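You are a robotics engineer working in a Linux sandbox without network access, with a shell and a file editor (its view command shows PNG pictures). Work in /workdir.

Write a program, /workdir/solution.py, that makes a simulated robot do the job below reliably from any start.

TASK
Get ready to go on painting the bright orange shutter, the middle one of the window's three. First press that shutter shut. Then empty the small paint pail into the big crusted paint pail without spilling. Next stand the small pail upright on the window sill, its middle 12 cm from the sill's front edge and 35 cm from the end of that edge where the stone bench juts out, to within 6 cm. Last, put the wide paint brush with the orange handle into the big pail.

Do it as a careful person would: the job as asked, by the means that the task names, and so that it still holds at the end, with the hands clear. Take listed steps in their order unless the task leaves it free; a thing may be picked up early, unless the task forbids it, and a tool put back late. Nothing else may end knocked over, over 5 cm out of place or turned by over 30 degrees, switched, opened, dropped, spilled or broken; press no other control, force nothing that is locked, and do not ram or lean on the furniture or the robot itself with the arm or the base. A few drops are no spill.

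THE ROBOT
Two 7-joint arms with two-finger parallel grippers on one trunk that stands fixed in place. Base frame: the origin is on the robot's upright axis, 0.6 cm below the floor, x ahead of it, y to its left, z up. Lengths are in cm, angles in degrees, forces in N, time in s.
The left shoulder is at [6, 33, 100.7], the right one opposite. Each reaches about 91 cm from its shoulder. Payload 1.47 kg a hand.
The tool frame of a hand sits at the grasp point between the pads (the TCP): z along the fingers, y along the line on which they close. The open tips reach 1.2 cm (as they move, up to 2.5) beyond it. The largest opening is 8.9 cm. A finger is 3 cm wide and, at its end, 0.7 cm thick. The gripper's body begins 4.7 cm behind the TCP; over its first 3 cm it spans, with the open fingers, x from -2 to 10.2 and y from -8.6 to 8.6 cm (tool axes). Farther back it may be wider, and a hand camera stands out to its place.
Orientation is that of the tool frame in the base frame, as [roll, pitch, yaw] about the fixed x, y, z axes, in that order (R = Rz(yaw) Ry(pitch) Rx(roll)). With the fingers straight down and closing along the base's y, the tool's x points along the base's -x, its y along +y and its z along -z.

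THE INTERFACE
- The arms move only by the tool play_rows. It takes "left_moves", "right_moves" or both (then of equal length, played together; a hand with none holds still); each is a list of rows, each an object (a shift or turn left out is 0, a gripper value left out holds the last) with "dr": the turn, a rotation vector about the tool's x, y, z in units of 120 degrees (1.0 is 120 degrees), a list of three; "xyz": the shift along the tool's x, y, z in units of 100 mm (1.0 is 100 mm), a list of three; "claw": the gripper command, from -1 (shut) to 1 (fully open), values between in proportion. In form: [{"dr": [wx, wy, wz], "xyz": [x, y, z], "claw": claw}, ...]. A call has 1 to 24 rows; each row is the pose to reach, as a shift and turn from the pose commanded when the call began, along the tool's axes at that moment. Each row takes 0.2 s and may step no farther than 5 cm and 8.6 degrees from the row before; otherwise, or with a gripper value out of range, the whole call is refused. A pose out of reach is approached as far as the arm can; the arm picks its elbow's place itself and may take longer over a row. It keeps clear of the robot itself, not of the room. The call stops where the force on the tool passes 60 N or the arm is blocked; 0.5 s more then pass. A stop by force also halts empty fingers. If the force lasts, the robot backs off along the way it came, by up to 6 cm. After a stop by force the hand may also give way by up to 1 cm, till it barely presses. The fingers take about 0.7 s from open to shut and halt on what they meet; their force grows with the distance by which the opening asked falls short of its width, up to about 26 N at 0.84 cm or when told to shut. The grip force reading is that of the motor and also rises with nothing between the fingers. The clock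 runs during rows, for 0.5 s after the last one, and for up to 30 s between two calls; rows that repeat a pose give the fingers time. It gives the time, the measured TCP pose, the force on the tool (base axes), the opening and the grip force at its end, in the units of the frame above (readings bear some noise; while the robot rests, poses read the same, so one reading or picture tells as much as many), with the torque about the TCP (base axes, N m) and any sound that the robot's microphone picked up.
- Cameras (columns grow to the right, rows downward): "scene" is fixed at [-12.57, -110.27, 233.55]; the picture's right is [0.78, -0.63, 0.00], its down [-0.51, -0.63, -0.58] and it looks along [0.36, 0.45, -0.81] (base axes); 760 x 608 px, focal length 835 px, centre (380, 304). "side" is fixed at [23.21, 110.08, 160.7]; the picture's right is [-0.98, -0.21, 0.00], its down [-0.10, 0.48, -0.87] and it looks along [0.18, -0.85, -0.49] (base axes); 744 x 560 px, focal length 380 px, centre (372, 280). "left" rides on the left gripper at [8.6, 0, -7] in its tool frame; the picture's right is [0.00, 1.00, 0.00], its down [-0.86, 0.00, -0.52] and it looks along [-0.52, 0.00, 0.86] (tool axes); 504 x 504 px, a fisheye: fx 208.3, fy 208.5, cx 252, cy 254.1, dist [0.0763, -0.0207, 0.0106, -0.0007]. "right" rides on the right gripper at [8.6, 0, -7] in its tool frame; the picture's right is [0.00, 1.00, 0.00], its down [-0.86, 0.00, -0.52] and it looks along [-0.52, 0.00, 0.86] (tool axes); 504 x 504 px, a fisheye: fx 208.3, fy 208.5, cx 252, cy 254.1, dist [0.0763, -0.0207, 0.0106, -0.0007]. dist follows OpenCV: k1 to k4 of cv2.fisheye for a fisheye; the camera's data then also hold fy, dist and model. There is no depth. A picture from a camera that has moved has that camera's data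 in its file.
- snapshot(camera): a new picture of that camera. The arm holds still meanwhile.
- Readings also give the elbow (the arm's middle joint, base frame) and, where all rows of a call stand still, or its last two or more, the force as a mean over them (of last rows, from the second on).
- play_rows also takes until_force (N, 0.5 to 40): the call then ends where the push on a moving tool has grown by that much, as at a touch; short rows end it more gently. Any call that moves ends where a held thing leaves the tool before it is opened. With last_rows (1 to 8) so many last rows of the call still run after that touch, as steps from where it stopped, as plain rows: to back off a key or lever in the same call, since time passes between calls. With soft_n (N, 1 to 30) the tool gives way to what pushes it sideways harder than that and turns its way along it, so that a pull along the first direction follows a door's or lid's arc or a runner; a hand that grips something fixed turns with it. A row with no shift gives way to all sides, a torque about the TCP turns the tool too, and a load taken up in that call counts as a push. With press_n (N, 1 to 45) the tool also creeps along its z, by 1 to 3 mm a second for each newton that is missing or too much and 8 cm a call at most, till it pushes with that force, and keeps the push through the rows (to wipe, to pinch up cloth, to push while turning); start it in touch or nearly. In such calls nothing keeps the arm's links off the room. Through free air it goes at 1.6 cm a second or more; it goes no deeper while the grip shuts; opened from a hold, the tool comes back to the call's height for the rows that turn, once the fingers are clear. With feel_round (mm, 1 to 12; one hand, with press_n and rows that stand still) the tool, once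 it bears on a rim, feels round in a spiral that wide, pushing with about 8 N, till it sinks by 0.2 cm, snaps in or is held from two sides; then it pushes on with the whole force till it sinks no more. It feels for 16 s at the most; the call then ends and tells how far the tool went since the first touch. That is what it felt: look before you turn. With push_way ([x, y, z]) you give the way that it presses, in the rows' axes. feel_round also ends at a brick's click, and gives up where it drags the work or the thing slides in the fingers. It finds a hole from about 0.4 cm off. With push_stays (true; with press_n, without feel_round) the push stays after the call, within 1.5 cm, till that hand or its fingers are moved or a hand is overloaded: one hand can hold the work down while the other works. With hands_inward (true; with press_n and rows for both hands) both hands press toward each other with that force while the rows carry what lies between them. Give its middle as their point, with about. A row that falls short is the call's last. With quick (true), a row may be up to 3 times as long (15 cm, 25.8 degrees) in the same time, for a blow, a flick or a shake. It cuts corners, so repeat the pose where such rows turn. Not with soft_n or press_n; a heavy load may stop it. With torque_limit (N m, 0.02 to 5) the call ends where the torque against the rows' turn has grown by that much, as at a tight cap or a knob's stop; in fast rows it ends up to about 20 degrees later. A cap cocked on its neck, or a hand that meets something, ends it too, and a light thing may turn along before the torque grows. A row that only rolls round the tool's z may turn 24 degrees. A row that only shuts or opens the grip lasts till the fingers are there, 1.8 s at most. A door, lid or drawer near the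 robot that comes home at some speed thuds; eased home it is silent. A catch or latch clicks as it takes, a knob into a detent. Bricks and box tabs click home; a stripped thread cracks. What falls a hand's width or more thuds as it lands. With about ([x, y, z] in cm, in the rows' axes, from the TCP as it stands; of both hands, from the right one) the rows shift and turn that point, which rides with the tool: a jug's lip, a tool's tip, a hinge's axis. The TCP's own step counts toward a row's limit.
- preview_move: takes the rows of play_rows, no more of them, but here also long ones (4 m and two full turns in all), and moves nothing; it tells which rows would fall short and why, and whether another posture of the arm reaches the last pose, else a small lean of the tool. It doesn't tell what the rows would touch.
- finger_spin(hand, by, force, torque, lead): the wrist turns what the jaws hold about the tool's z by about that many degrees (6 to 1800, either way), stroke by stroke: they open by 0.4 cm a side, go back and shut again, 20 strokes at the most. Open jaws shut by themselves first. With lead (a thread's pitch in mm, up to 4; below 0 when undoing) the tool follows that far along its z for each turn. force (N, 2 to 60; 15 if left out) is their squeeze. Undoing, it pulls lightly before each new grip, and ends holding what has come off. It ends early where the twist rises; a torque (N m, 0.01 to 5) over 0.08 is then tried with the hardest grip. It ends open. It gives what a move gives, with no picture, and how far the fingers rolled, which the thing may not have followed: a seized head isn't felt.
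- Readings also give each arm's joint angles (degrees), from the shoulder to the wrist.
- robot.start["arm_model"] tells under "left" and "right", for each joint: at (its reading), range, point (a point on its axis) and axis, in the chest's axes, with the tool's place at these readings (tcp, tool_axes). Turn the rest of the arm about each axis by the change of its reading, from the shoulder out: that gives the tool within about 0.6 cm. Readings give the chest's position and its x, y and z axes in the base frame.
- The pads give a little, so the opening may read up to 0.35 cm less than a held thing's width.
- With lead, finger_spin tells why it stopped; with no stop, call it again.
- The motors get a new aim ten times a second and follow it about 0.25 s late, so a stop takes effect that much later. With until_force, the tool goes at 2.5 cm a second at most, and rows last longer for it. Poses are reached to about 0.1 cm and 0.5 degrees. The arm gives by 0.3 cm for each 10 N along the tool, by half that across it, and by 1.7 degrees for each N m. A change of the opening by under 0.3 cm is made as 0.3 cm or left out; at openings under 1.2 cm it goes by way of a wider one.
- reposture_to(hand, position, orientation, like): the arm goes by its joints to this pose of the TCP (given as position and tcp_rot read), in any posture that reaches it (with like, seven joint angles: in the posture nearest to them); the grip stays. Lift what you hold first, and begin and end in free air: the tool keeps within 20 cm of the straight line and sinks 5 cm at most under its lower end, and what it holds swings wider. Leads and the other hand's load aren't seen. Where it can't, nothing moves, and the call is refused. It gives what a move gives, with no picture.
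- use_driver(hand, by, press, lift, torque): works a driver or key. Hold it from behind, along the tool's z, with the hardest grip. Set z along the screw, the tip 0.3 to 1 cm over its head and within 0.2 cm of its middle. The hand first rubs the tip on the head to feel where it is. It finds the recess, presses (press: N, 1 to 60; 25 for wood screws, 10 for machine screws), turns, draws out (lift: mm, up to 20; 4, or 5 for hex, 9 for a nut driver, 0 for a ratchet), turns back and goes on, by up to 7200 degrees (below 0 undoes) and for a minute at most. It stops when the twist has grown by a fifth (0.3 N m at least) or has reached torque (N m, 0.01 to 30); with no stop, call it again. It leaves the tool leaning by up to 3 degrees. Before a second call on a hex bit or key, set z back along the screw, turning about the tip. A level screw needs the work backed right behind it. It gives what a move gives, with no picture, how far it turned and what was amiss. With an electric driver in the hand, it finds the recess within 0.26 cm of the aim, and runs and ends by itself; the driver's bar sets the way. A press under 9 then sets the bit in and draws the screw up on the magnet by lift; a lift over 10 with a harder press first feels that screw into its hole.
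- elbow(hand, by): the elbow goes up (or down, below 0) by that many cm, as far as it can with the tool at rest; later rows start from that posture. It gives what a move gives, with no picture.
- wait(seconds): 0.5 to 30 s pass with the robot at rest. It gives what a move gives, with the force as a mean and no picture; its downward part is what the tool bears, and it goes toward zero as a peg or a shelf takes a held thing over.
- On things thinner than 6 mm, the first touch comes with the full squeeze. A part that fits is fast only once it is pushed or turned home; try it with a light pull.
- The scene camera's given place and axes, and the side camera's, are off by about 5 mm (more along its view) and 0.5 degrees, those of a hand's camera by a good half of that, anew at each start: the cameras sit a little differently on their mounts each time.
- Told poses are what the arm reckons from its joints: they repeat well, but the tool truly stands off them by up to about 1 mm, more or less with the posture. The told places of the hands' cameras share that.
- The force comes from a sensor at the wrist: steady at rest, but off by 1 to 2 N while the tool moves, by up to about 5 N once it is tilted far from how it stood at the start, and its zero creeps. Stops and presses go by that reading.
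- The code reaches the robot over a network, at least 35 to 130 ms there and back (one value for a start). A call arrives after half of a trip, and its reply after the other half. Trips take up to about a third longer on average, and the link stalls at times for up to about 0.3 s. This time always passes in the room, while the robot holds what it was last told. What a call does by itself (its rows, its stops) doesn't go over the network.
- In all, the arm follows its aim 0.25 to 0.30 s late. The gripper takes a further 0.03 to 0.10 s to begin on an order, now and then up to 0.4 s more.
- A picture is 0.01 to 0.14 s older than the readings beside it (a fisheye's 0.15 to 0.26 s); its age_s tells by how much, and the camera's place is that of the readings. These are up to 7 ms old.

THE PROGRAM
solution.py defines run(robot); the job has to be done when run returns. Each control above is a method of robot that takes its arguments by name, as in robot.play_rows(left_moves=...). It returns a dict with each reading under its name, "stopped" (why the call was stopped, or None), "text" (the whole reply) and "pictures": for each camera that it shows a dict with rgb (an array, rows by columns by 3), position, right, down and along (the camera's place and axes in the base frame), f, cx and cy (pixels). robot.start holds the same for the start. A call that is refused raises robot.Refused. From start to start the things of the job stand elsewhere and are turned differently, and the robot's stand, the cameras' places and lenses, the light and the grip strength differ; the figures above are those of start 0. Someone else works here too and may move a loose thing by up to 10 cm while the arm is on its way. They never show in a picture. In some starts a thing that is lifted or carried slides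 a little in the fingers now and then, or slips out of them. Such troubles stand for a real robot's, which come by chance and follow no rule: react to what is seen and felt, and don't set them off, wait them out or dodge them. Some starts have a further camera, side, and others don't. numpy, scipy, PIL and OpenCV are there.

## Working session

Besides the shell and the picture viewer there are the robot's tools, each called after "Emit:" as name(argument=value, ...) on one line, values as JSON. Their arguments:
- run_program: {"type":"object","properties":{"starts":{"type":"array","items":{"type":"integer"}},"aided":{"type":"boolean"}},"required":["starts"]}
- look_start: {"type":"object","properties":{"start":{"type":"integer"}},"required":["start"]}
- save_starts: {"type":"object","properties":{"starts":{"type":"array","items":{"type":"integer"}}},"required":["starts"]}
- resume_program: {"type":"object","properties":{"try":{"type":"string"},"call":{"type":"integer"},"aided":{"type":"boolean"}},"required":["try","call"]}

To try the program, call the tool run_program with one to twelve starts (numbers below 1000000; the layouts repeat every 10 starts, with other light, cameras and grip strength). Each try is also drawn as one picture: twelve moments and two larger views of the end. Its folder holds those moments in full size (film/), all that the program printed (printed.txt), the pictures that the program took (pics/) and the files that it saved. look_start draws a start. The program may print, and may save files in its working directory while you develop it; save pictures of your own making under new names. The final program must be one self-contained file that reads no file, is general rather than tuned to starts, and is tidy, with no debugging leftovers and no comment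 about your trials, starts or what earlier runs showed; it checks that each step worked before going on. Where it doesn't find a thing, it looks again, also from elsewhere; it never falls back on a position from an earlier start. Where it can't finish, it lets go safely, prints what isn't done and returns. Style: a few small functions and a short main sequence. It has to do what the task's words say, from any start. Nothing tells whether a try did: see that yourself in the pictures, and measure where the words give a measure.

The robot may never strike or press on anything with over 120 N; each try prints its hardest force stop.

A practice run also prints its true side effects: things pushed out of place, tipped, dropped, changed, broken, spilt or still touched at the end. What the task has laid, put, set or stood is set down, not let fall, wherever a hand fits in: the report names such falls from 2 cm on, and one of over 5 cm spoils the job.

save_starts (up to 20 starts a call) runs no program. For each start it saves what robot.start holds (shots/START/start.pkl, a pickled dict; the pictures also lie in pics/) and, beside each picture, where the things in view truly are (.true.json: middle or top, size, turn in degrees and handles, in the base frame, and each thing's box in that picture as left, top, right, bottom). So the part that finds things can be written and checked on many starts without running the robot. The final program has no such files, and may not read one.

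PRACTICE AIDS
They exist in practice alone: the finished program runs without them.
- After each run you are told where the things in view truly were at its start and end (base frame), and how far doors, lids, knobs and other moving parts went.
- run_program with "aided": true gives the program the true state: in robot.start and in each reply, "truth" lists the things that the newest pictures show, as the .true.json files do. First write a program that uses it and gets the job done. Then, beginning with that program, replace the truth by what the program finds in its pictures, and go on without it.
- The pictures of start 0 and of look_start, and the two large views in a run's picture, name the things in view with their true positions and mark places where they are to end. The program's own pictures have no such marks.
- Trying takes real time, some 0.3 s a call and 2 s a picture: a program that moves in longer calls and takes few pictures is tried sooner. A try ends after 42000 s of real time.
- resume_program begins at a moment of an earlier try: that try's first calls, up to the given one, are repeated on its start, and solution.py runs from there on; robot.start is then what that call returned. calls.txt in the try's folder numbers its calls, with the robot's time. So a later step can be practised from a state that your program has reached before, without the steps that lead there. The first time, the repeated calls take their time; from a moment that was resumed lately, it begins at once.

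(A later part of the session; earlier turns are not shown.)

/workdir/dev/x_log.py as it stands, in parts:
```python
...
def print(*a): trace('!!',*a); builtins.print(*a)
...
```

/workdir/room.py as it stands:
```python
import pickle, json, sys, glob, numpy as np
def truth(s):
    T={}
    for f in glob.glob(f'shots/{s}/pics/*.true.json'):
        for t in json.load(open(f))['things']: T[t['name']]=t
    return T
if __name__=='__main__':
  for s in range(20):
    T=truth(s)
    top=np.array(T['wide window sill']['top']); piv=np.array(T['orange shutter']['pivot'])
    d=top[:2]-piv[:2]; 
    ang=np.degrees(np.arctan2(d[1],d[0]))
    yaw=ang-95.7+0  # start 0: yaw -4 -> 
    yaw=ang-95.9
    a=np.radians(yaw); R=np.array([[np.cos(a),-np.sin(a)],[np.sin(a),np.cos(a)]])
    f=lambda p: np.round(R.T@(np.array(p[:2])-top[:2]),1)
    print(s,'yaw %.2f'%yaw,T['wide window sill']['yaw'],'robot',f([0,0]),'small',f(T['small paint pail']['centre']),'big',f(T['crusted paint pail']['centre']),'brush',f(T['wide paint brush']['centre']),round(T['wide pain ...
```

```bash
cd /workdir && cat dev/e_steps.py
```

```text
# ---------------------------------------------------------------- looking for things

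def seek(hand, name, find, outlooks):
    """Look from one pose after another till the thing is found."""
    for pose in filter(hand.reaches, outlooks):
        place = find(hand.look(pose))
        if place is not None:
            hand.rig.seen[name] = place
            return place
    raise Trouble(f'the {name} is not to be seen')


def along_sill(hand):
    return [facing(3, hand.shoulder[1] + aside, 38, 22) for aside in (-12, 16, -36)]


def seek_frame(hand, find, x, z):
    """Look from a row of poses, and from another if need be, and work in the frame found there."""
    for row in ((50, 30, 10), (0, 20, 40, 58)):
        views = [hand.look(pose) for pose in filter(hand.reaches, [facing(x, y, z, 15) for y in row])]
        frame = find(views) if len(views) > 1 else None
        if frame is not None:
            hand.rig.frame = hand.rig.frame @ frame
            return
    raise Trouble('the sill is not to be seen')


def seek_small_pail(hand):
    close = []
    if SMALL.name in hand.rig.seen:
        x, y = hand.rig.seen[SMALL.name]
        close = [facing(x - 8, y + aside, height, 15) for aside, height in ((0, 30), (-10, 36), (10, 36))]
    return seek(hand, SMALL.name, find_small_pail, close + along_sill(hand))


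def seek_big_pail(hand, outlooks):
    last = hand.rig.seen.get(BIG.name)
    return seek(hand, BIG.name, lambda view: find_pail([view], BIG, last), outlooks)


def watch_big_pail(rig):
    """The right hand looks at it from the side, out of the left one's way."""
    x, y = rig.seen[BIG.name]
    return seek_big_pail(rig.right, [facing(x - 10, y - 30, 38, 40, 55), facing(x - 6, y - 38, 44, 45, 70),
                                     facing(x - 14, y - 30, 30, 50, 40)])


def confirm_pail(hand, pail, tolerance):
    """The pail's place in a new view, which has to agree with where it was last seen."""
    last = hand.rig.seen[pail.name]
    place = find_pail([hand.look()], pail, last)
    if place is None or np.linalg.norm(place - last) > tolerance:
        raise Trouble(f'the {pail.name} is no longer where it was seen')
    return place


def seek_shutter(hand):
    seen = hand.rig.seen
    middle = seen['shutter'][0] + SHUTTER_WIDTH / 2 if 'shutter' in seen else hand.shoulder[1] - 30
    return seek(hand, 'shutter', lambda view: find_shutter(view, seen[BIG.name][1] - 20),
                [facing(0, middle + aside, 36, 42) for aside in (0, -15, 15, -30)])


def seek_brush(hand):
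    seen = hand.rig.seen
    first = seen['brush'][1, 3] if 'brush' in seen else seen['shutter'][0] + SHUTTER_WIDTH / 2
    along = [first, *np.arange(seen[BIG.name][1] - 22, seen['shutter'][0] - 10, -20)]
    return seek(hand, 'brush', find_brush, [facing(5, y, 28, 22) for y in along])


def unfold_arms(rig):
    """Bring both elbows up and turn the cameras toward the wall, which leaves the wrists room to turn."""
    rig.right.go(shift(18 - rig.right.pose[0, 3]) @ rig.right.pose)
    for hand, place, pitch, swing in ((rig.left, [31, 33, 116], 10, 0), (rig.right, [20, -58, 116], 20, -70)):
        orientation = Rotation.from_matrix(facing(*place, pitch)[:3, :3]).as_euler('xyz', degrees=True)
        rig.call('reposture_to', hand=hand.name, position=place, orientation=list(orientation),
                 like=[swing, -40, 0, 120, 0, 90, swing])


def survey(rig):
    """Find the sill, first from close to the robot and then from right above it, and the pails on it."""
    rig.frame, rig.seen = np.eye(4), {}
    unfold_arms(rig)
    rig.left.grip(0)
    seek_frame(rig.left, find_pail_foot, 33, 116)
    seek_frame(rig.left, find_sill, -10, 37)
    seek_big_pail(rig.left, along_sill(rig.left))
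    seek_small_pail(rig.left)


# ---------------------------------------------------------------- the shutter

def shut_shutter(rig):
    """Find it, measure it from right in front, and press it with shut fingers till it bears on its frame."""
    hand = rig.right
    seek_shutter(hand)
    hinge, angle = seek_shutter(hand)
    lever = 22.0
    before = facing(SILL_DEPTH - 10 - lever * sin(angle) / cos(angle), hinge + lever, 38, 70)
    hand.go(before, opening=0)
    try:
        home = any(hand.meets(facing(SILL_DEPTH + 0.5, hinge + lever, 38, 70), force, cm=0.25)
                   and hand.pose[0, 3] > SILL_DEPTH - 4.5 for force in (12, 25, 40))
    finally:
        hand.go(before, opening=JAW_SPAN)
    if not home or seek_shutter(hand)[1] > 3:
        raise Trouble('the shutter still stands ajar')


# ---------------------------------------------------------------- the small pail

def pail_hold(lean):
    """The tool's pose on the pail's sloping wall, from the rim's middle with x toward the lip."""
    on_wall = shift(-7.7, 0, -0.65) @ turn('y', -15) @ turn('z', -90)
    return on_wall @ facing(-1.4 * sin(lean), 0, 0, lean) @ shift(z=2.15)


def clearance(pose, big):
    """How far a hand in this pose keeps from the wall and from the big pail."""
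    x, y, z = apply(pose, HAND_OUTLINE).T
    from_pail = np.maximum(np.hypot(x - big[0], y - big[1]) - BIG.radius, z - BIG.height)
    return min(from_pail.min(), SILL_DEPTH - x.max())


def first_free(hand, poses):
    """The first of these poses in which the hand has room and that it reaches with some to spare."""
    big = hand.rig.seen[BIG.name]
    for pose in sorted(poses, key=lambda pose: -min(clearance(pose, big), 2.5)):
        if clearance(pose, big) > 0.5 and hand.reaches(pose @ shift(z=-10), pose, shift(-1, 0, -1) @ pose):
            return pose
    raise Trouble(f'there is no room for the {hand.name} hand')


def rim_pose(hand, place, hold):
    """A free pose for the hand on the small pail as it stands at a place."""
    return first_free(hand, [shift(*place, SMALL.height) @ turn('z', heading) @ hold
                             for heading in (75, 60, 90, 45, 105, 30, 120, 15, 135, 0, -15)])


def wrist_lean(hand, big):
    """The farther off the big pail, the more the hand leans back toward its shoulder."""
    return np.interp(np.linalg.norm(big - hand.shoulder), [55, 75], [0, 40])


def take_pail(rig):
    """Pinch the small pail's rim and lift it just enough to feel its weight."""
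    hand = rig.left
    place = seek_small_pail(hand)
    hold = pail_hold(wrist_lean(hand, watch_big_pail(rig)))
    pose = rim_pose(hand, place, hold)
    hand.go(pose @ shift(z=-10), opening=4.6)
    hand.tare += hand.load()
    closer = confirm_pail(hand, SMALL, 1.2)
    if hand.meets(shift(*closer - place) @ pose, 4) or not 0.4 < hand.grip(0) < 2.2:
        raise Trouble("the fingers missed the small pail's rim")
    hand.hold = hold
    hand.go(shift(z=1.5) @ hand.pose, cm=0.6, eased=True)
    if hand.load() < 0.4 or not hand.holding:
        raise Trouble('the small pail did not come up')


def pouring(big, tilt, hold):
    """The hand's pose with the small pail tilted about its lip over the big pail."""
    lean = np.degrees(np.arcsin(-hold[1, 2]))
    ahead = np.interp(tilt, [0, 25, 50, 90], [12, 4, 1, 0])
    height = BIG.height + max(3.5, (SMALL.height + 1) * cos(tilt) - 1.2 * sin(tilt) + 3.5)
    lip = shift(min(big[0] - 1.5, 11), big[1], height) @ turn('z', 90 - max(lean, 6)) @ shift(ahead)
    return lip @ turn('y', tilt) @ shift(-7.7) @ hold


def tilt_of(pose):
    return np.degrees(np.arccos(np.clip(pose[2, 2], -1, 1)))


def tilt_pail(hand, tilt, pace):
    """Tilt the small pail over the big one, by so many degrees a row."""
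    now = tilt_of(hand.held)
    tilts = np.linspace(now, tilt, int(abs(tilt - now) / pace) + 2)[1:]
    hand.go(*[pouring(hand.rig.seen[BIG.name], between, hand.hold) for between in tilts])


def empty_pail(rig):
    hand = rig.left
    take_pail(rig)
    over = pouring(rig.seen[BIG.name], 0, hand.hold)
    hand.go(hand.at_height(over[2, 3]), cm=2.5, eased=True)
    hand.go(over, cm=2, degrees=4, eased=True)
    confirm_pail(rig.right, BIG, 2)
    tilt_pail(hand, 120, 1.25)
    rig.call('wait', seconds=3)
    tilt_pail(hand, 0, 5)
    if hand.load() > 2.6:
        raise Trouble('the small pail still weighs too much to be empty')


def set_pail_down(hand, place):
    """Carry the small pail upright to a place and lower it till the sill bears it."""
    if tilt_of(hand.held) > 3:
        tilt_pail(hand, 0, 3)
    hand.go(shift(*place - hand.held[:2, 3]) @ hand.pose, cm=2.5, eased=True)
    watch_big_pail(hand.rig)
    pose = rim_pose(hand, place, hand.hold)
    height = max(hand.pose[2, 3], pose[2, 3])
    hand.go(shift(z=height - pose[2, 3]) @ pose, shift(z=min(height - pose[2, 3], 4.5)) @ pose, cm=3, eased=True)
    if not hand.meets(shift(z=-2) @ pose, max(hand.load(), 0) + 2):
        raise Trouble('the small pail did not meet the sill')
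    hand.release(4.6)
    hand.rig.seen[SMALL.name] = place
    hand.go(hand.pose @ shift(z=-10), cm=2)


def pail_in_place(hand):
    return not hand.holding and np.linalg.norm(seek_small_pail(hand) - GOAL) < 4


def stand_pail(rig):
    hand = rig.left
    if pail_in_place(hand):
        return
    if not hand.holding:
        take_pail(rig)
        hand.go(shift(z=BIG.height + 3) @ hand.pose)
    set_pail_down(hand, GOAL)
    if not pail_in_place(hand):
        raise Trouble('the small pail stands off its place')


# ---------------------------------------------------------------- the brush

def brush_hold(pitch):
    """The tool's pose on the handle's neck, from the sill under the brush with x toward the bristles."""
    return facing(np.interp(pitch, [0, 40, 62], [-1.4, -0.1, 1.0]), 0, 0.2, pitch) @ shift(1.5, 0, -2.35)


def leaning(big, raised=0.0):
    """The brush's pose as it leans in the big pail, its handle toward the right arm."""
    return shift(*big, 0.3 + raised) @ turn('z', 50) @ shift(6.8) @ turn('y', BRUSH_SLOPE) @ shift(-14.3)


def take_brush(hand):
    """Come down over the handle with an eye on the brush, feel for the sill, grip and lift."""
    brush = seek_brush(hand)
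    first_view = hand.view
    flattest = np.interp(np.linalg.norm(brush[:2, 3] - hand.shoulder), [30, 62], [40, 62])
    pose = first_free(hand, [brush @ brush_hold(pitch) for pitch in (flattest, flattest - 12, 22, 0)])
    for back, height in ((4, 8), (0, 2.8)):
        hand.go(shift(z=height) @ pose @ shift(z=-back), opening=5.5)
        if brush_drift(brush, first_view, hand.look()) > 1.2:
            raise Trouble('the brush is no longer where it was seen')
    overhangs = not hand.meets(shift(z=-2) @ pose, 3)
    hand.go(shift(z=1.5 if overhangs else 0.15) @ hand.pose)
    if not 1.6 < hand.grip(0) < 3.2:
        raise Trouble("the fingers missed the brush's handle")
    hand.hold = np.linalg.inv(brush) @ pose
    hand.go(shift(z=4) @ hand.pose, cm=1.5)
    if hand.hold[0, 2] < sin(BRUSH_SLOPE - 5):
        raise Trouble('the brush has to be turned and taken again with a flatter hand')


def lower_brush(hand, big):
    """Lower the brush into the big pail till it rests there."""
    hand.go(leaning(big, 20) @ hand.hold)
    if not hand.meets(leaning(big, 11) @ hand.hold, 2.5, cm=0.35):
        confirm_pail(hand, BIG, 2)
        hand.meets(leaning(big, -1.5) @ hand.hold, 1.5)
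    if apart(hand.held, leaning(big))[0] > 3:
        raise Trouble('the brush met something on its way into the pail')


def put_brush(rig):
    hand = rig.right
    big = watch_big_pail(rig)
    take_brush(hand)
    aloft = shift(11, hand.held[1, 3], 30) @ turn('z', bearing(hand.held[:2, 0])) @ turn('y', BRUSH_SLOPE)
    hand.go(aloft @ hand.hold)
    big = seek_big_pail(hand, [shift(0, aside) @ leaning(big, raised) @ hand.hold
                               for aside, raised in ((0, 20), (-12, 25), (8, 25))])
    lower_brush(hand, big)
    hand.release(4.2)
    hand.go(hand.pose @ shift(1, 0, -6), cm=1.5)
    hand.go(shift(z=14) @ hand.pose)
    hand.grip(JAW_SPAN)
    if not shows_handle(hand.look(), leaning(big, -1.5)):
        raise Trouble('the brush is not to be seen in the big pail')


def lay_brush_down(hand):
    """Lay it before the shutter, turned so that it is easy to take again."""
    seen = hand.rig.seen
    seen['brush'] = shift(8, seen['shutter'][0] + SHUTTER_WIDTH / 2) @ turn('z', 30)
    pose = seen['brush'] @ hand.hold
    if tilt_of(hand.held) > 10:
        hand.go(hand.at_height(32), shift(z=30) @ pose)
    hand.go(shift(z=6) @ pose)
    hand.meets(shift(z=-2) @ pose, 3)
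    hand.release(5.5)


# ---------------------------------------------------------------- the job

def free_hands(rig):
    """Put back what the hands hold, open them and lift them clear."""
    if rig.left.holding:
        set_pail_down(rig.left, rig.seen[SMALL.name])
    if rig.right.holding:
        lay_brush_down(rig.right)
    for hand in (rig.left, rig.right):
        hand.release(max(hand.read('grip_width'), 4.6))
        if hand.pose[2, 3] < 26:
            hand.go(hand.pose @ shift(z=-5), cm=2)
            hand.go(hand.at_height(30))


def succeeds(step, rig, attempts=6):
    for _ in range(attempts):
        try:
            step(rig)
            return True
        except Trouble as trouble:
            print(f'{step.__name__}: {trouble}')
            free_hands(rig)
    return False


def run(robot):
    rig = Rig(robot)
    to_do = [(survey, 'find the sill and the pails'),
             (shut_shutter, 'shut the orange shutter'),
             (empty_pail, 'empty the small pail'),
             (stand_pail, 'stand the small pail in its place'),
             (put_brush, 'put the brush into the big pail'),
             (stand_pail, 'see that the small pail is still in its place')]
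    try:
        while to_do and succeeds(to_do[0][0], rig):
            to_do.pop(0)
    except Trouble as trouble:
        print(f'The hands cannot be cleared: {trouble}')
    print('Not done: ' + ', '.join(words for _, words in to_do) if to_do else 'All done.')
```

View /workdir/v/m.png

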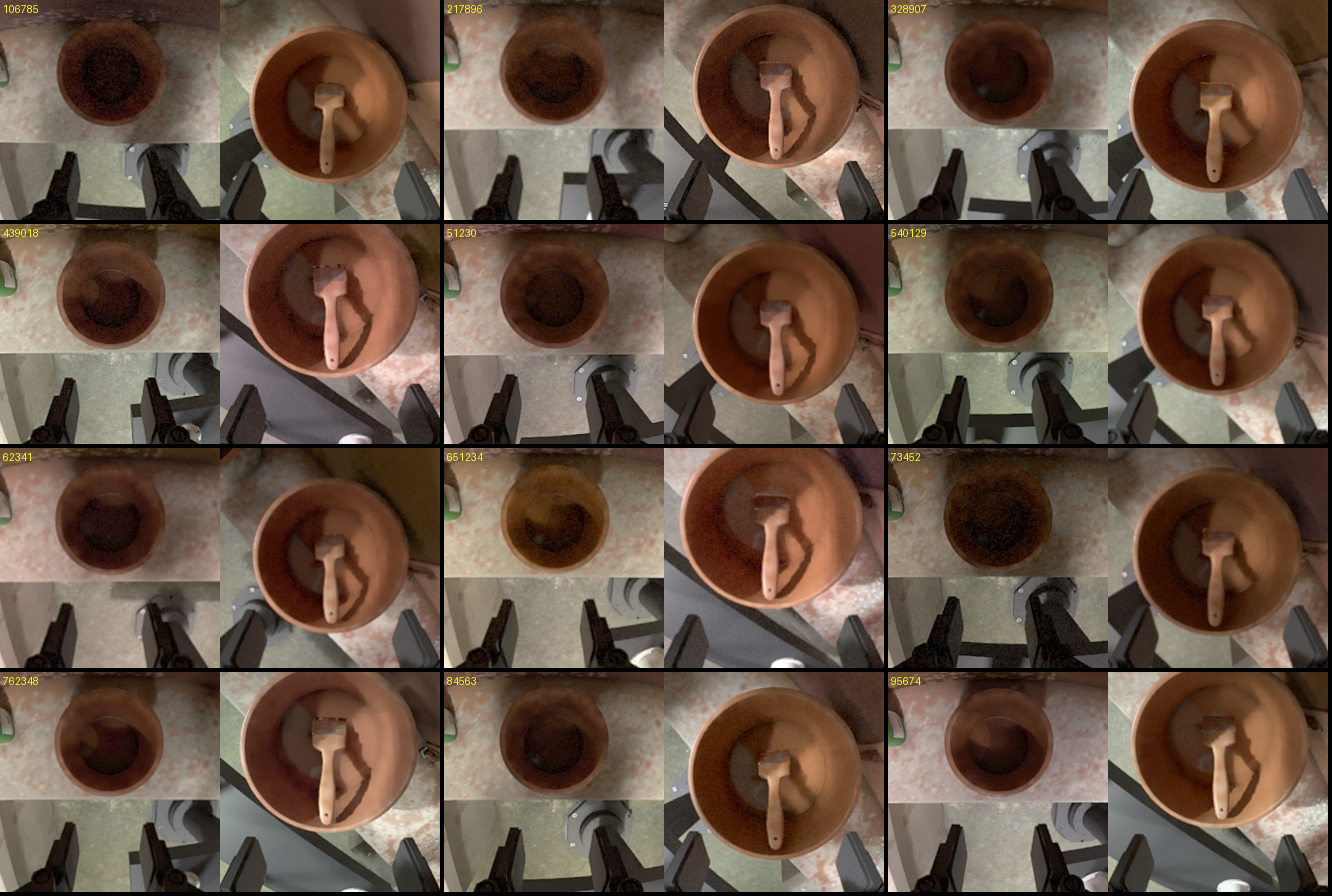

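View /workdir/runs/021_start106785/film.png

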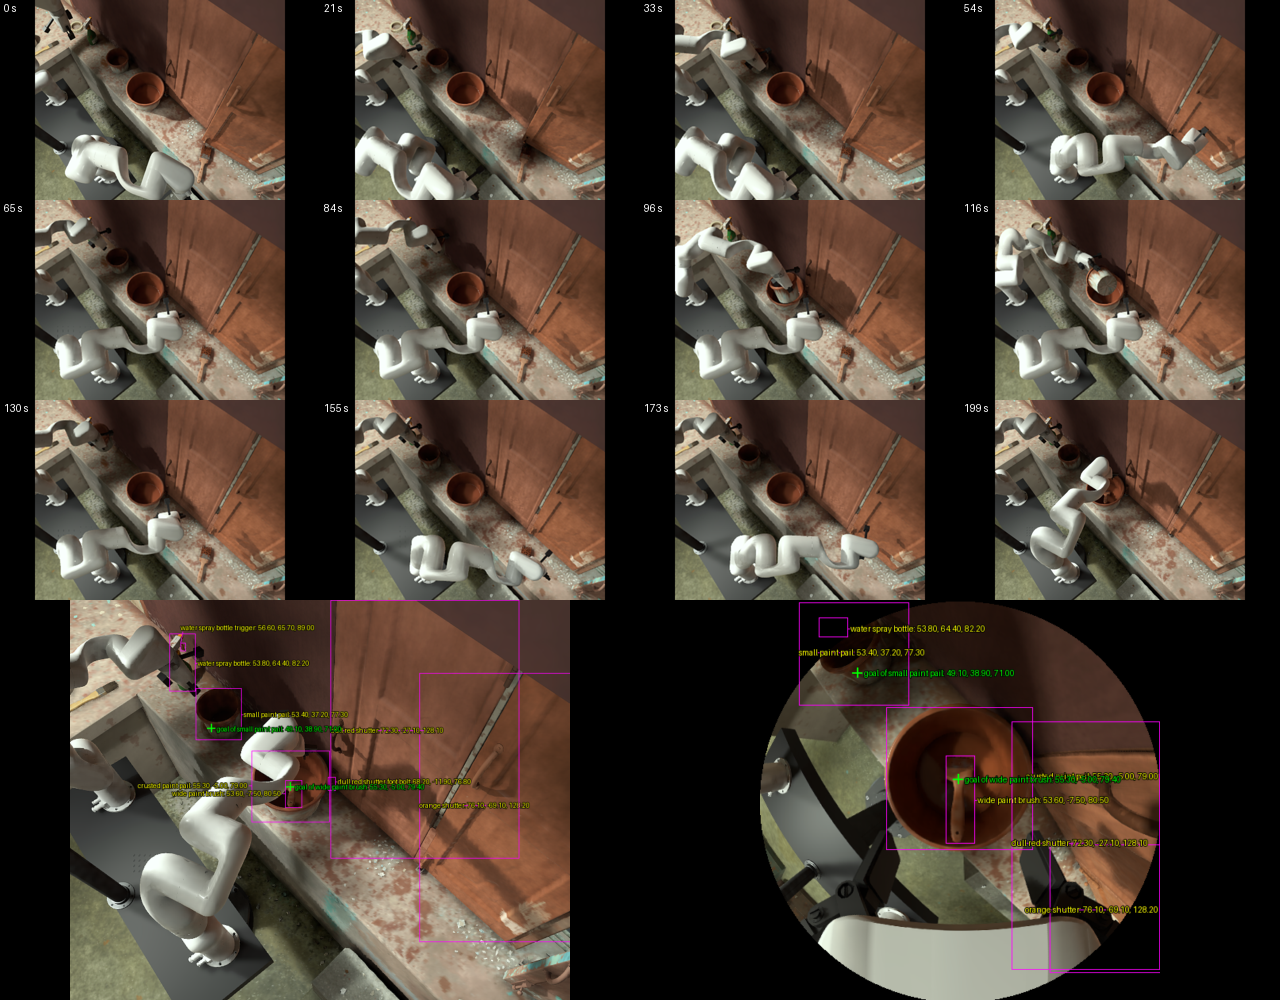

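```bash
cd /workdir && sed -n 60,125p runs/021_start106785/calls.txt; cat dev/a_head.py dev/b_robot.py
```

```text
60 67.5 s play_rows
61 68.7 s wait
62 69.8 s wait
63 69.9 s snapshot
64 76.3 s play_rows
65 77.8 s play_rows
66 79.5 s play_rows
67 80.8 s wait
68 83.8 s play_rows
69 89.3 s play_rows
70 90.4 s wait
71 90.5 s snapshot
72 96.0 s play_rows
73 101.5 s play_rows
74 107.0 s play_rows
75 112.4 s play_rows
76 116.0 s wait
77 121.7 s play_rows
78 122.9 s wait
79 128.4 s play_rows
80 128.4 s preview_move
81 130.1 s play_rows
82 131.2 s wait
83 131.3 s snapshot
84 131.5 s preview_move
85 134.2 s play_rows
86 135.4 s wait
87 138.9 s play_rows
88 140.7 s play_rows
89 142.4 s play_rows
90 142.5 s preview_move
91 144.0 s play_rows
92 145.1 s wait
93 145.3 s snapshot
94 146.5 s play_rows
95 147.5 s play_rows
96 147.6 s preview_move
97 148.9 s play_rows
98 150.0 s wait
99 150.1 s snapshot
100 150.3 s preview_move
101 151.3 s wait
102 151.4 s snapshot
103 151.6 s preview_move
104 155.1 s play_rows
105 156.2 s wait
106 156.3 s snapshot
107 157.1 s preview_move
108 160.0 s play_rows
109 161.1 s wait
110 161.2 s snapshot
111 162.5 s play_rows
112 163.6 s wait
113 163.7 s snapshot
114 166.8 s play_rows
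115 167.6 s play_rows
116 169.1 s play_rows
117 170.4 s play_rows
118 172.6 s play_rows
119 172.7 s preview_move
120 176.4 s play_rows
121 177.5 s wait
122 177.6 s snapshot
123 178.5 s play_rows
124 184.0 s play_rows
125 185.1 s wait
"""Shut the orange shutter, empty the small pail into the big one, stand it on the sill, put the brush in."""
import copy
from collections import namedtuple

import cv2
import numpy as np
from scipy import ndimage
from scipy.spatial.transform import Rotation

# Lengths are in cm, angles in degrees and forces in N. Once the sill is found, all places are in its
# frame: x from the front edge to the wall, y along the edge with 0 at the bench, z up from its top.
GOAL = np.array([12.0, -35.0])
SILL_DEPTH = 28.0
SHUTTER_WIDTH = 36.0
Pail = namedtuple('Pail', 'name radius height')
SMALL = Pail('small pail', 8.35, 12.55)
BIG = Pail('big pail', 12.85, 16.05)
BRUSH_SLOPE = 41
JAW_SPAN = 8.9
FINGER_OUTLINE = np.array([[x, y, z] for x in (-1.7, 1.7)
                           for y, z in ((-0.1, 2.4), (1.2, 2.4), (4.2, -3), (4.2, -4.7), (-0.1, -4.7))])
HAND_OUTLINE = np.array([[x, side * y, z] for x, y in ((-2, 7), (2, 7), (10.2, 2)) for side in (-1, 1)
                         for z in (-4.7, -8.5)] + [[0, -3.5, 2], [0, 3.5, 2]]
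                        + [[x, y, z] for x in (-4, 4) for y in (-4, 4) for z in (-18, -30)])


class Trouble(Exception):
    """A step cannot be finished."""


# ---------------------------------------------------------------- poses

def sin(degrees):
    return np.sin(np.radians(degrees))


def cos(degrees):
    return np.cos(np.radians(degrees))


def bearing(vector):
    return np.degrees(np.arctan2(vector[1], vector[0]))


def shift(x=0.0, y=0.0, z=0.0):
    pose = np.eye(4)
    pose[:3, 3] = x, y, z
    return pose


def turn(axis, degrees):
    pose = np.eye(4)
    pose[:3, :3] = Rotation.from_euler(axis, degrees, degrees=True).as_matrix()
    return pose


def apply(pose, points):
    return np.asarray(points, float) @ pose[:3, :3].T + pose[:3, 3]


def rotvec(pose):
    return Rotation.from_matrix(pose[:3, :3]).as_rotvec(degrees=True)


def apart(a, b):
    """Distance and angle between two poses."""
    step = np.linalg.inv(a) @ b
    return np.linalg.norm(step[:3, 3]), np.linalg.norm(rotvec(step))


def facing(x, y, z, pitch=0.0, yaw=0.0):
    """The tool at a place, fingers down and swung forward by pitch, its camera on the far side."""
    return shift(x, y, z) @ turn('z', yaw) @ turn('y', -pitch) @ turn('x', 180)


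def glide(start, end, cm=4.0, degrees=7.0, eased=False):
    """Poses from start to end, no more than cm and degrees apart."""
    distance, angle = apart(start, end)
    count = max(1, int(np.ceil((1.5 if eased else 1.0) * max(distance / cm, angle / degrees))))
    step, poses = np.linalg.inv(start) @ end, []
    for share in np.arange(1, count + 1) / count:
        if eased:
            share = share * share * (3 - 2 * share)
        part = shift(*share * step[:3, 3])
        part[:3, :3] = Rotation.from_rotvec(share * rotvec(step), degrees=True).as_matrix()
        poses.append(start @ part)
    return poses


# ---------------------------------------------------------------- the robot

class Rig:
    """The robot, its newest readings, the working frame and where the things were last seen."""

    def __init__(self, robot):
        self.robot, self.reading, self.frame, self.seen = robot, robot.start, np.eye(4), {}
        self.left, self.right = Hand(self, 'left'), Hand(self, 'right')

    def call(self, control, **arguments):
        try:
            reply = getattr(self.robot, control)(**arguments)
        except self.robot.Refused as refusal:
            raise Trouble(f'{control} was refused: {refusal}') from refusal
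        if 'left_position' in reply:
            self.reading = reply
        return reply


class Hand:
    """One arm. While it carries a thing, hold is the tool's pose in that thing's frame."""

    def __init__(self, rig, name):
        self.rig, self.name, self.hold, self.view, self.tare = rig, name, None, None, 0.0

    def read(self, what):
        return np.array(self.rig.reading[f'{self.name}_{what}'], float)

    @property
    def pose(self):
        return np.linalg.inv(self.rig.frame) @ shift(*self.read('position')) @ turn('xyz', self.read('tcp_rot'))

    @property
    def shoulder(self):
        start = self.rig.robot.start
        place = np.add(start['chest position'], start['arm_model'][self.name]['point'][0])
        return apply(np.linalg.inv(self.rig.frame), place)[:2]

    @property
    def holding(self):
        return self.hold is not None and self.read('grip_width') > 0.25

    @property
    def held(self):
        return self.pose @ np.linalg.inv(self.hold)

    def at_height(self, z):
        return shift(z=z - self.pose[2, 3]) @ self.pose

    def rows(self, poses, opening=None):
        steps = np.linalg.inv(self.pose) @ np.array(poses)
        claw = {} if opening is None else {'claw': min(2 * opening / JAW_SPAN - 1, 1.0)}
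        return {f'{self.name}_moves': [dict(xyz=list(step[:3, 3] / 10), dr=list(rotvec(step) / 120), **claw)
                                       for step in steps]}

    def reaches(self, *poses):
        """Whether the arm can pass through these poses from where it is."""
        return f'{self.name} hand would fall short' not in self.rig.call('preview_move', **self.rows(poses))

    def play(self, poses, opening=None, **options):
        """Play the poses as rows; tell why they stopped early, if they did."""
        for first in range(0, len(poses), 24):
            part = poses[first:first + 24]
            stopped = self.rig.call('play_rows', **self.rows(part, opening), **options)['stopped']
            if stopped:
                return stopped
            distance, angle = apart(self.pose, part[-1])
            if distance > 1.2 or angle > 3:
                raise Trouble(f'the {self.name} hand falls short of a pose')
        return None

    def go(self, *poses, opening=None, **pace):
        """Move through the poses in free air."""
        path = [row for start, end in zip((self.pose, *poses), poses) for row in glide(start, end, **pace)]
        stopped = self.play(path, opening)
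        if stopped:
            raise Trouble(f'the {self.name} hand was stopped: {stopped}')

    def meets(self, pose, force, cm=0.3):
        """Creep toward the pose, the last stretch in rows of cm; tell whether something stopped the tool."""
        path = glide(self.pose, pose, cm)
        return bool(self.play(path[:-20:14] + path[-20:], until_force=force))

    def grip(self, opening):
        self.rig.call('play_rows', **self.rows([self.pose] * 2, opening))
        return self.read('grip_width')

    def release(self, opening):
        self.hold = None
        self.grip(opening)

    def load(self, seconds=0.6):
        """The weight that the hand bears, at rest."""
        self.rig.call('wait', seconds=seconds)
        return -self.read('mean force')[2] - self.tare

    def look(self, pose=None):
        """A view from the hand's camera, from here or from a pose, once the arm has settled."""
        if pose is not None and max(apart(self.pose, pose)) > 0.5:
            self.go(pose)
        self.rig.call('wait', seconds=0.5)
        finger = FINGER_OUTLINE + [0, self.read('grip_width') / 2, 0]
        picture = self.rig.call('snapshot', camera=self.name)['pictures'][self.name]
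        self.view = View(picture, self.rig.frame).without(*apply(self.pose, [finger, finger * [1, -1, 1]]))
        return self.view
```

```bash
cd /workdir && ls runs/021_start106785/film && cat dv.py && python - <<'E'
from PIL import Image, ImageDraw
d='runs/021_start106785/pics/'
names=['063_left','074_left','085_right','103_right','114_left','121_left']
W=Image.new('RGB',(504*3,504*2))
for i,n in enumerate(names):
    im=Image.open(d+n+'.png').convert('RGB'); ImageDraw.Draw(im).text((5,5),n,fill='yellow')
    W.paste(im,(504*(i%3),504*(i//3)))
W.save('v/a.png')
E
```

```text
00_0s.png
01_21s.png
02_33s.png
03_54s.png
04_65s.png
05_84s.png
06_96s.png
07_116s.png
08_130s.png
09_155s.png
10_173s.png
11_199s.png
import pickle, json, glob, numpy as np, cv2
from PIL import Image
from room import truth
for f in ('a_head','c_view','d_find'): exec(open(f'/workdir/dev/{f}.py').read())
def trueframe(s):
    T=truth(s%10); top=np.array(T['wide window sill']['top']); piv=np.array(T['orange shutter']['pivot'])
    d=top-piv; yaw=np.degrees(np.arctan2(d[1],d[0]))-96.1
    return shift(*top)@turn('z',yaw)@shift(-13.5,32),yaw
def log(run):
    return pickle.load(open(f'/workdir/runs/{run}/log.pkl','rb'))
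def rgb(c,seen=None,gain=1):
    im=np.clip((np.exp(c)-12)*gain,0,255).astype(np.uint8)
    return im if seen is None else im*seen[...,None]
def pointing(x, y, z, pitch=0.0, yaw=0.0): return shift(x, y, z) @ turn('z', yaw) @ turn('y', 180 - pitch)
def tool(r,h,F): return np.linalg.inv(F)@shift(*r[h+'_position'])@turn('xyz',r[h+'_tcp_rot'])
FINGER=np.array([[x,y,z] for x in (-1.8,1.8) for y,z in ((-0.2,2.5),(1.3,2.5),(1.6,-0.5),(5,-3),(5,-5),(-0.2,-5))])
def mkview(e,F):
    (h,p),=e[1].items(); r=e[3]
    if h not in('left','right'): return View(p,F)
    T=tool(r,h,F); w=r[h+'_grip_width']/2
    return View(p,F).without(*[apply(T,(FINGER_OUTLINE+[0,w,0])*[1,s,1]) for s in(-1,1)])
def runs(pat='0*'):
    import os
    for f in sorted(glob.glob(f'/workdir/runs/{pat}/log.pkl')):
        n=f.split('/')[-2]
        if int(n[:3])<7: continue
        L,s=log(n); T=L[-1][2]
        if T and 'wide window sill' not in T: continue
        if T:
            top=np.array(T['wide window sill']['top']); piv=np.array(T['orange shutter']['pivot'])
            F=shift(*top)@turn('z',trueframe(int(n.split('start')[1]))[1])@shift(-13.5,32)
        else: F=L[-1][3]['frame']
        yield n,L,s,F
def tile(ims,cols,out='v/m.png'):
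    h=max(i.shape[0] for i in ims)+2; w=max(i.shape[1] for i in ims)+2
    W=np.zeros((-(-len(ims)//cols)*h,cols*w,3),np.uint8)
    for k,i in enumerate(ims): W[k//cols*h:k//cols*h+i.shape[0],k%cols*w:k%cols*w+i.shape[1]]=i if i.ndim==3 else i[...,None]
    Image.fromarray(W).save(out)
def grey(a,lo,hi): return np.uint8(np.clip((a-lo)/(hi-lo),0,1)*255)
NOTES=[]
def note(*a): NOTES.append(tuple(round(float(x),2) if not isinstance(x,str) else x for x in a))
def notes():
    n=NOTES[:]; NOTES.clear(); return n
```

View /workdir/v/a.png

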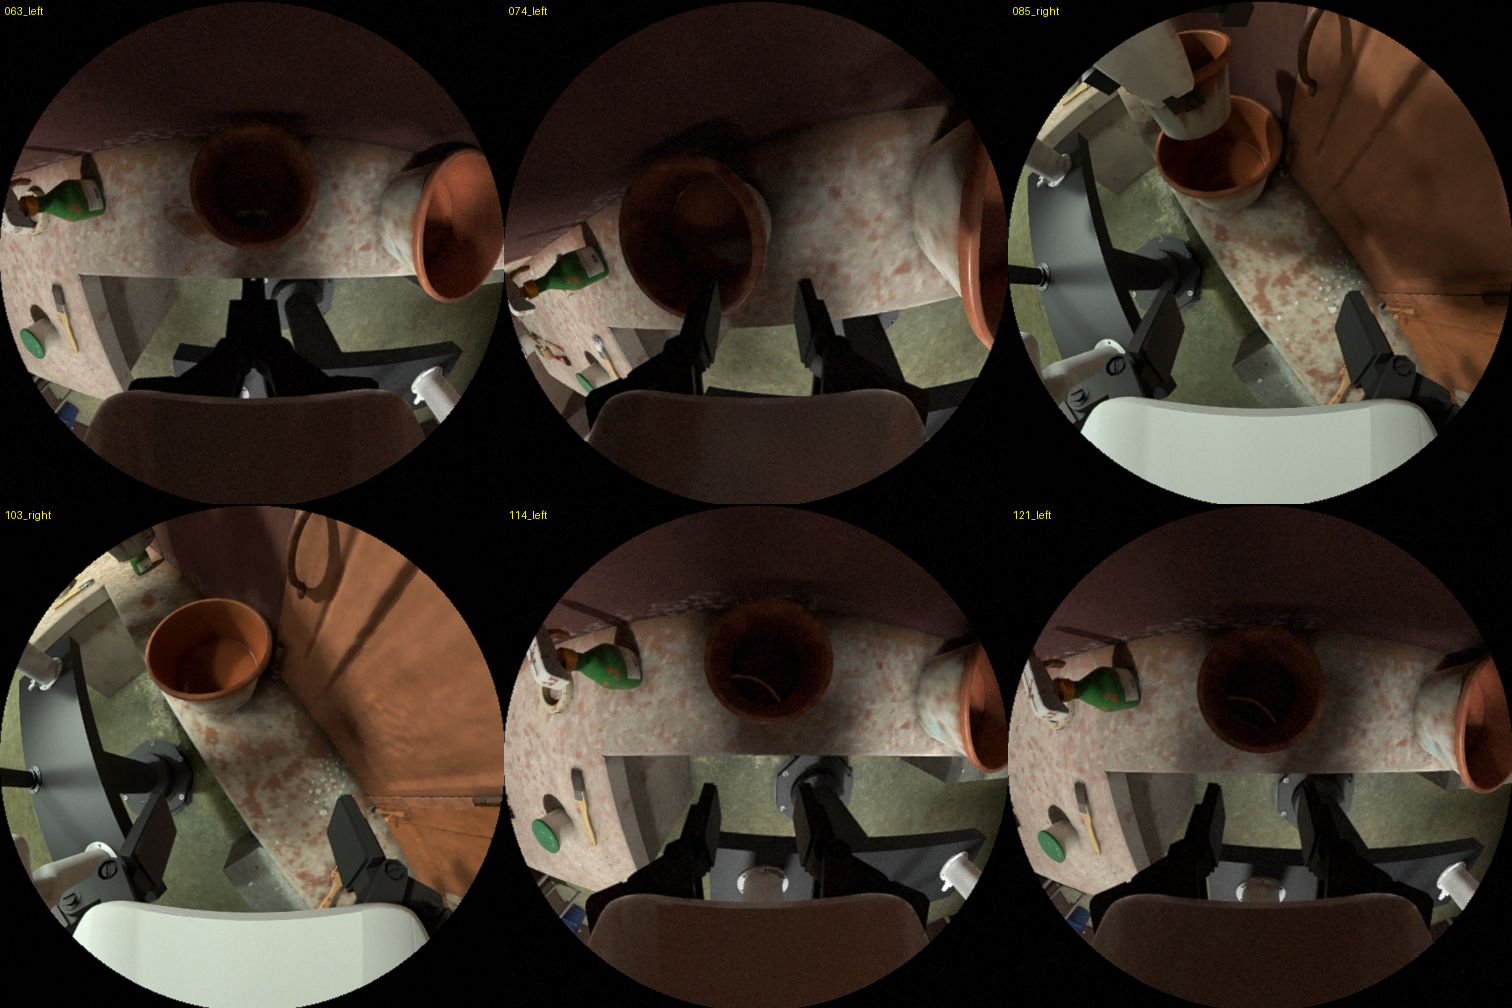

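```bash
cd /workdir && python - <<'E'
from PIL import Image, ImageDraw
import glob
rows=[]
for r in ['021_start106785','019_start7565']:
    fs=sorted(glob.glob(f'runs/{r}/film/*.png'))
    print(fs[5:10], Image.open(fs[0]).size)
    rows.append(fs[5:9])
W=Image.new('RGB',(450*4,450*2))
for j,fs in enumerate(rows):
  for i,f in enumerate(fs):
    im=Image.open(f).convert('RGB').crop((130,40,430,340)).resize((450,450),Image.LANCZOS).point(lambda v:min(255,int(255*(v/255)**0.7))); ImageDraw.Draw(im).text((5,5),f[5:],fill='yellow')
    W.paste(im,(450*i,450*j))
W.save('v/a.png')
E
```

```text
['runs/021_start106785/film/05_84s.png', 'runs/021_start106785/film/06_96s.png', 'runs/021_start106785/film/07_116s.png', 'runs/021_start106785/film/08_130s.png', 'runs/021_start106785/film/09_155s.png'] (640, 400)
['runs/019_start7565/film/05_75s.png', 'runs/019_start7565/film/06_95s.png', 'runs/019_start7565/film/07_105s.png', 'runs/019_start7565/film/08_127s.png', 'runs/019_start7565/film/09_147s.png'] (640, 400)
```

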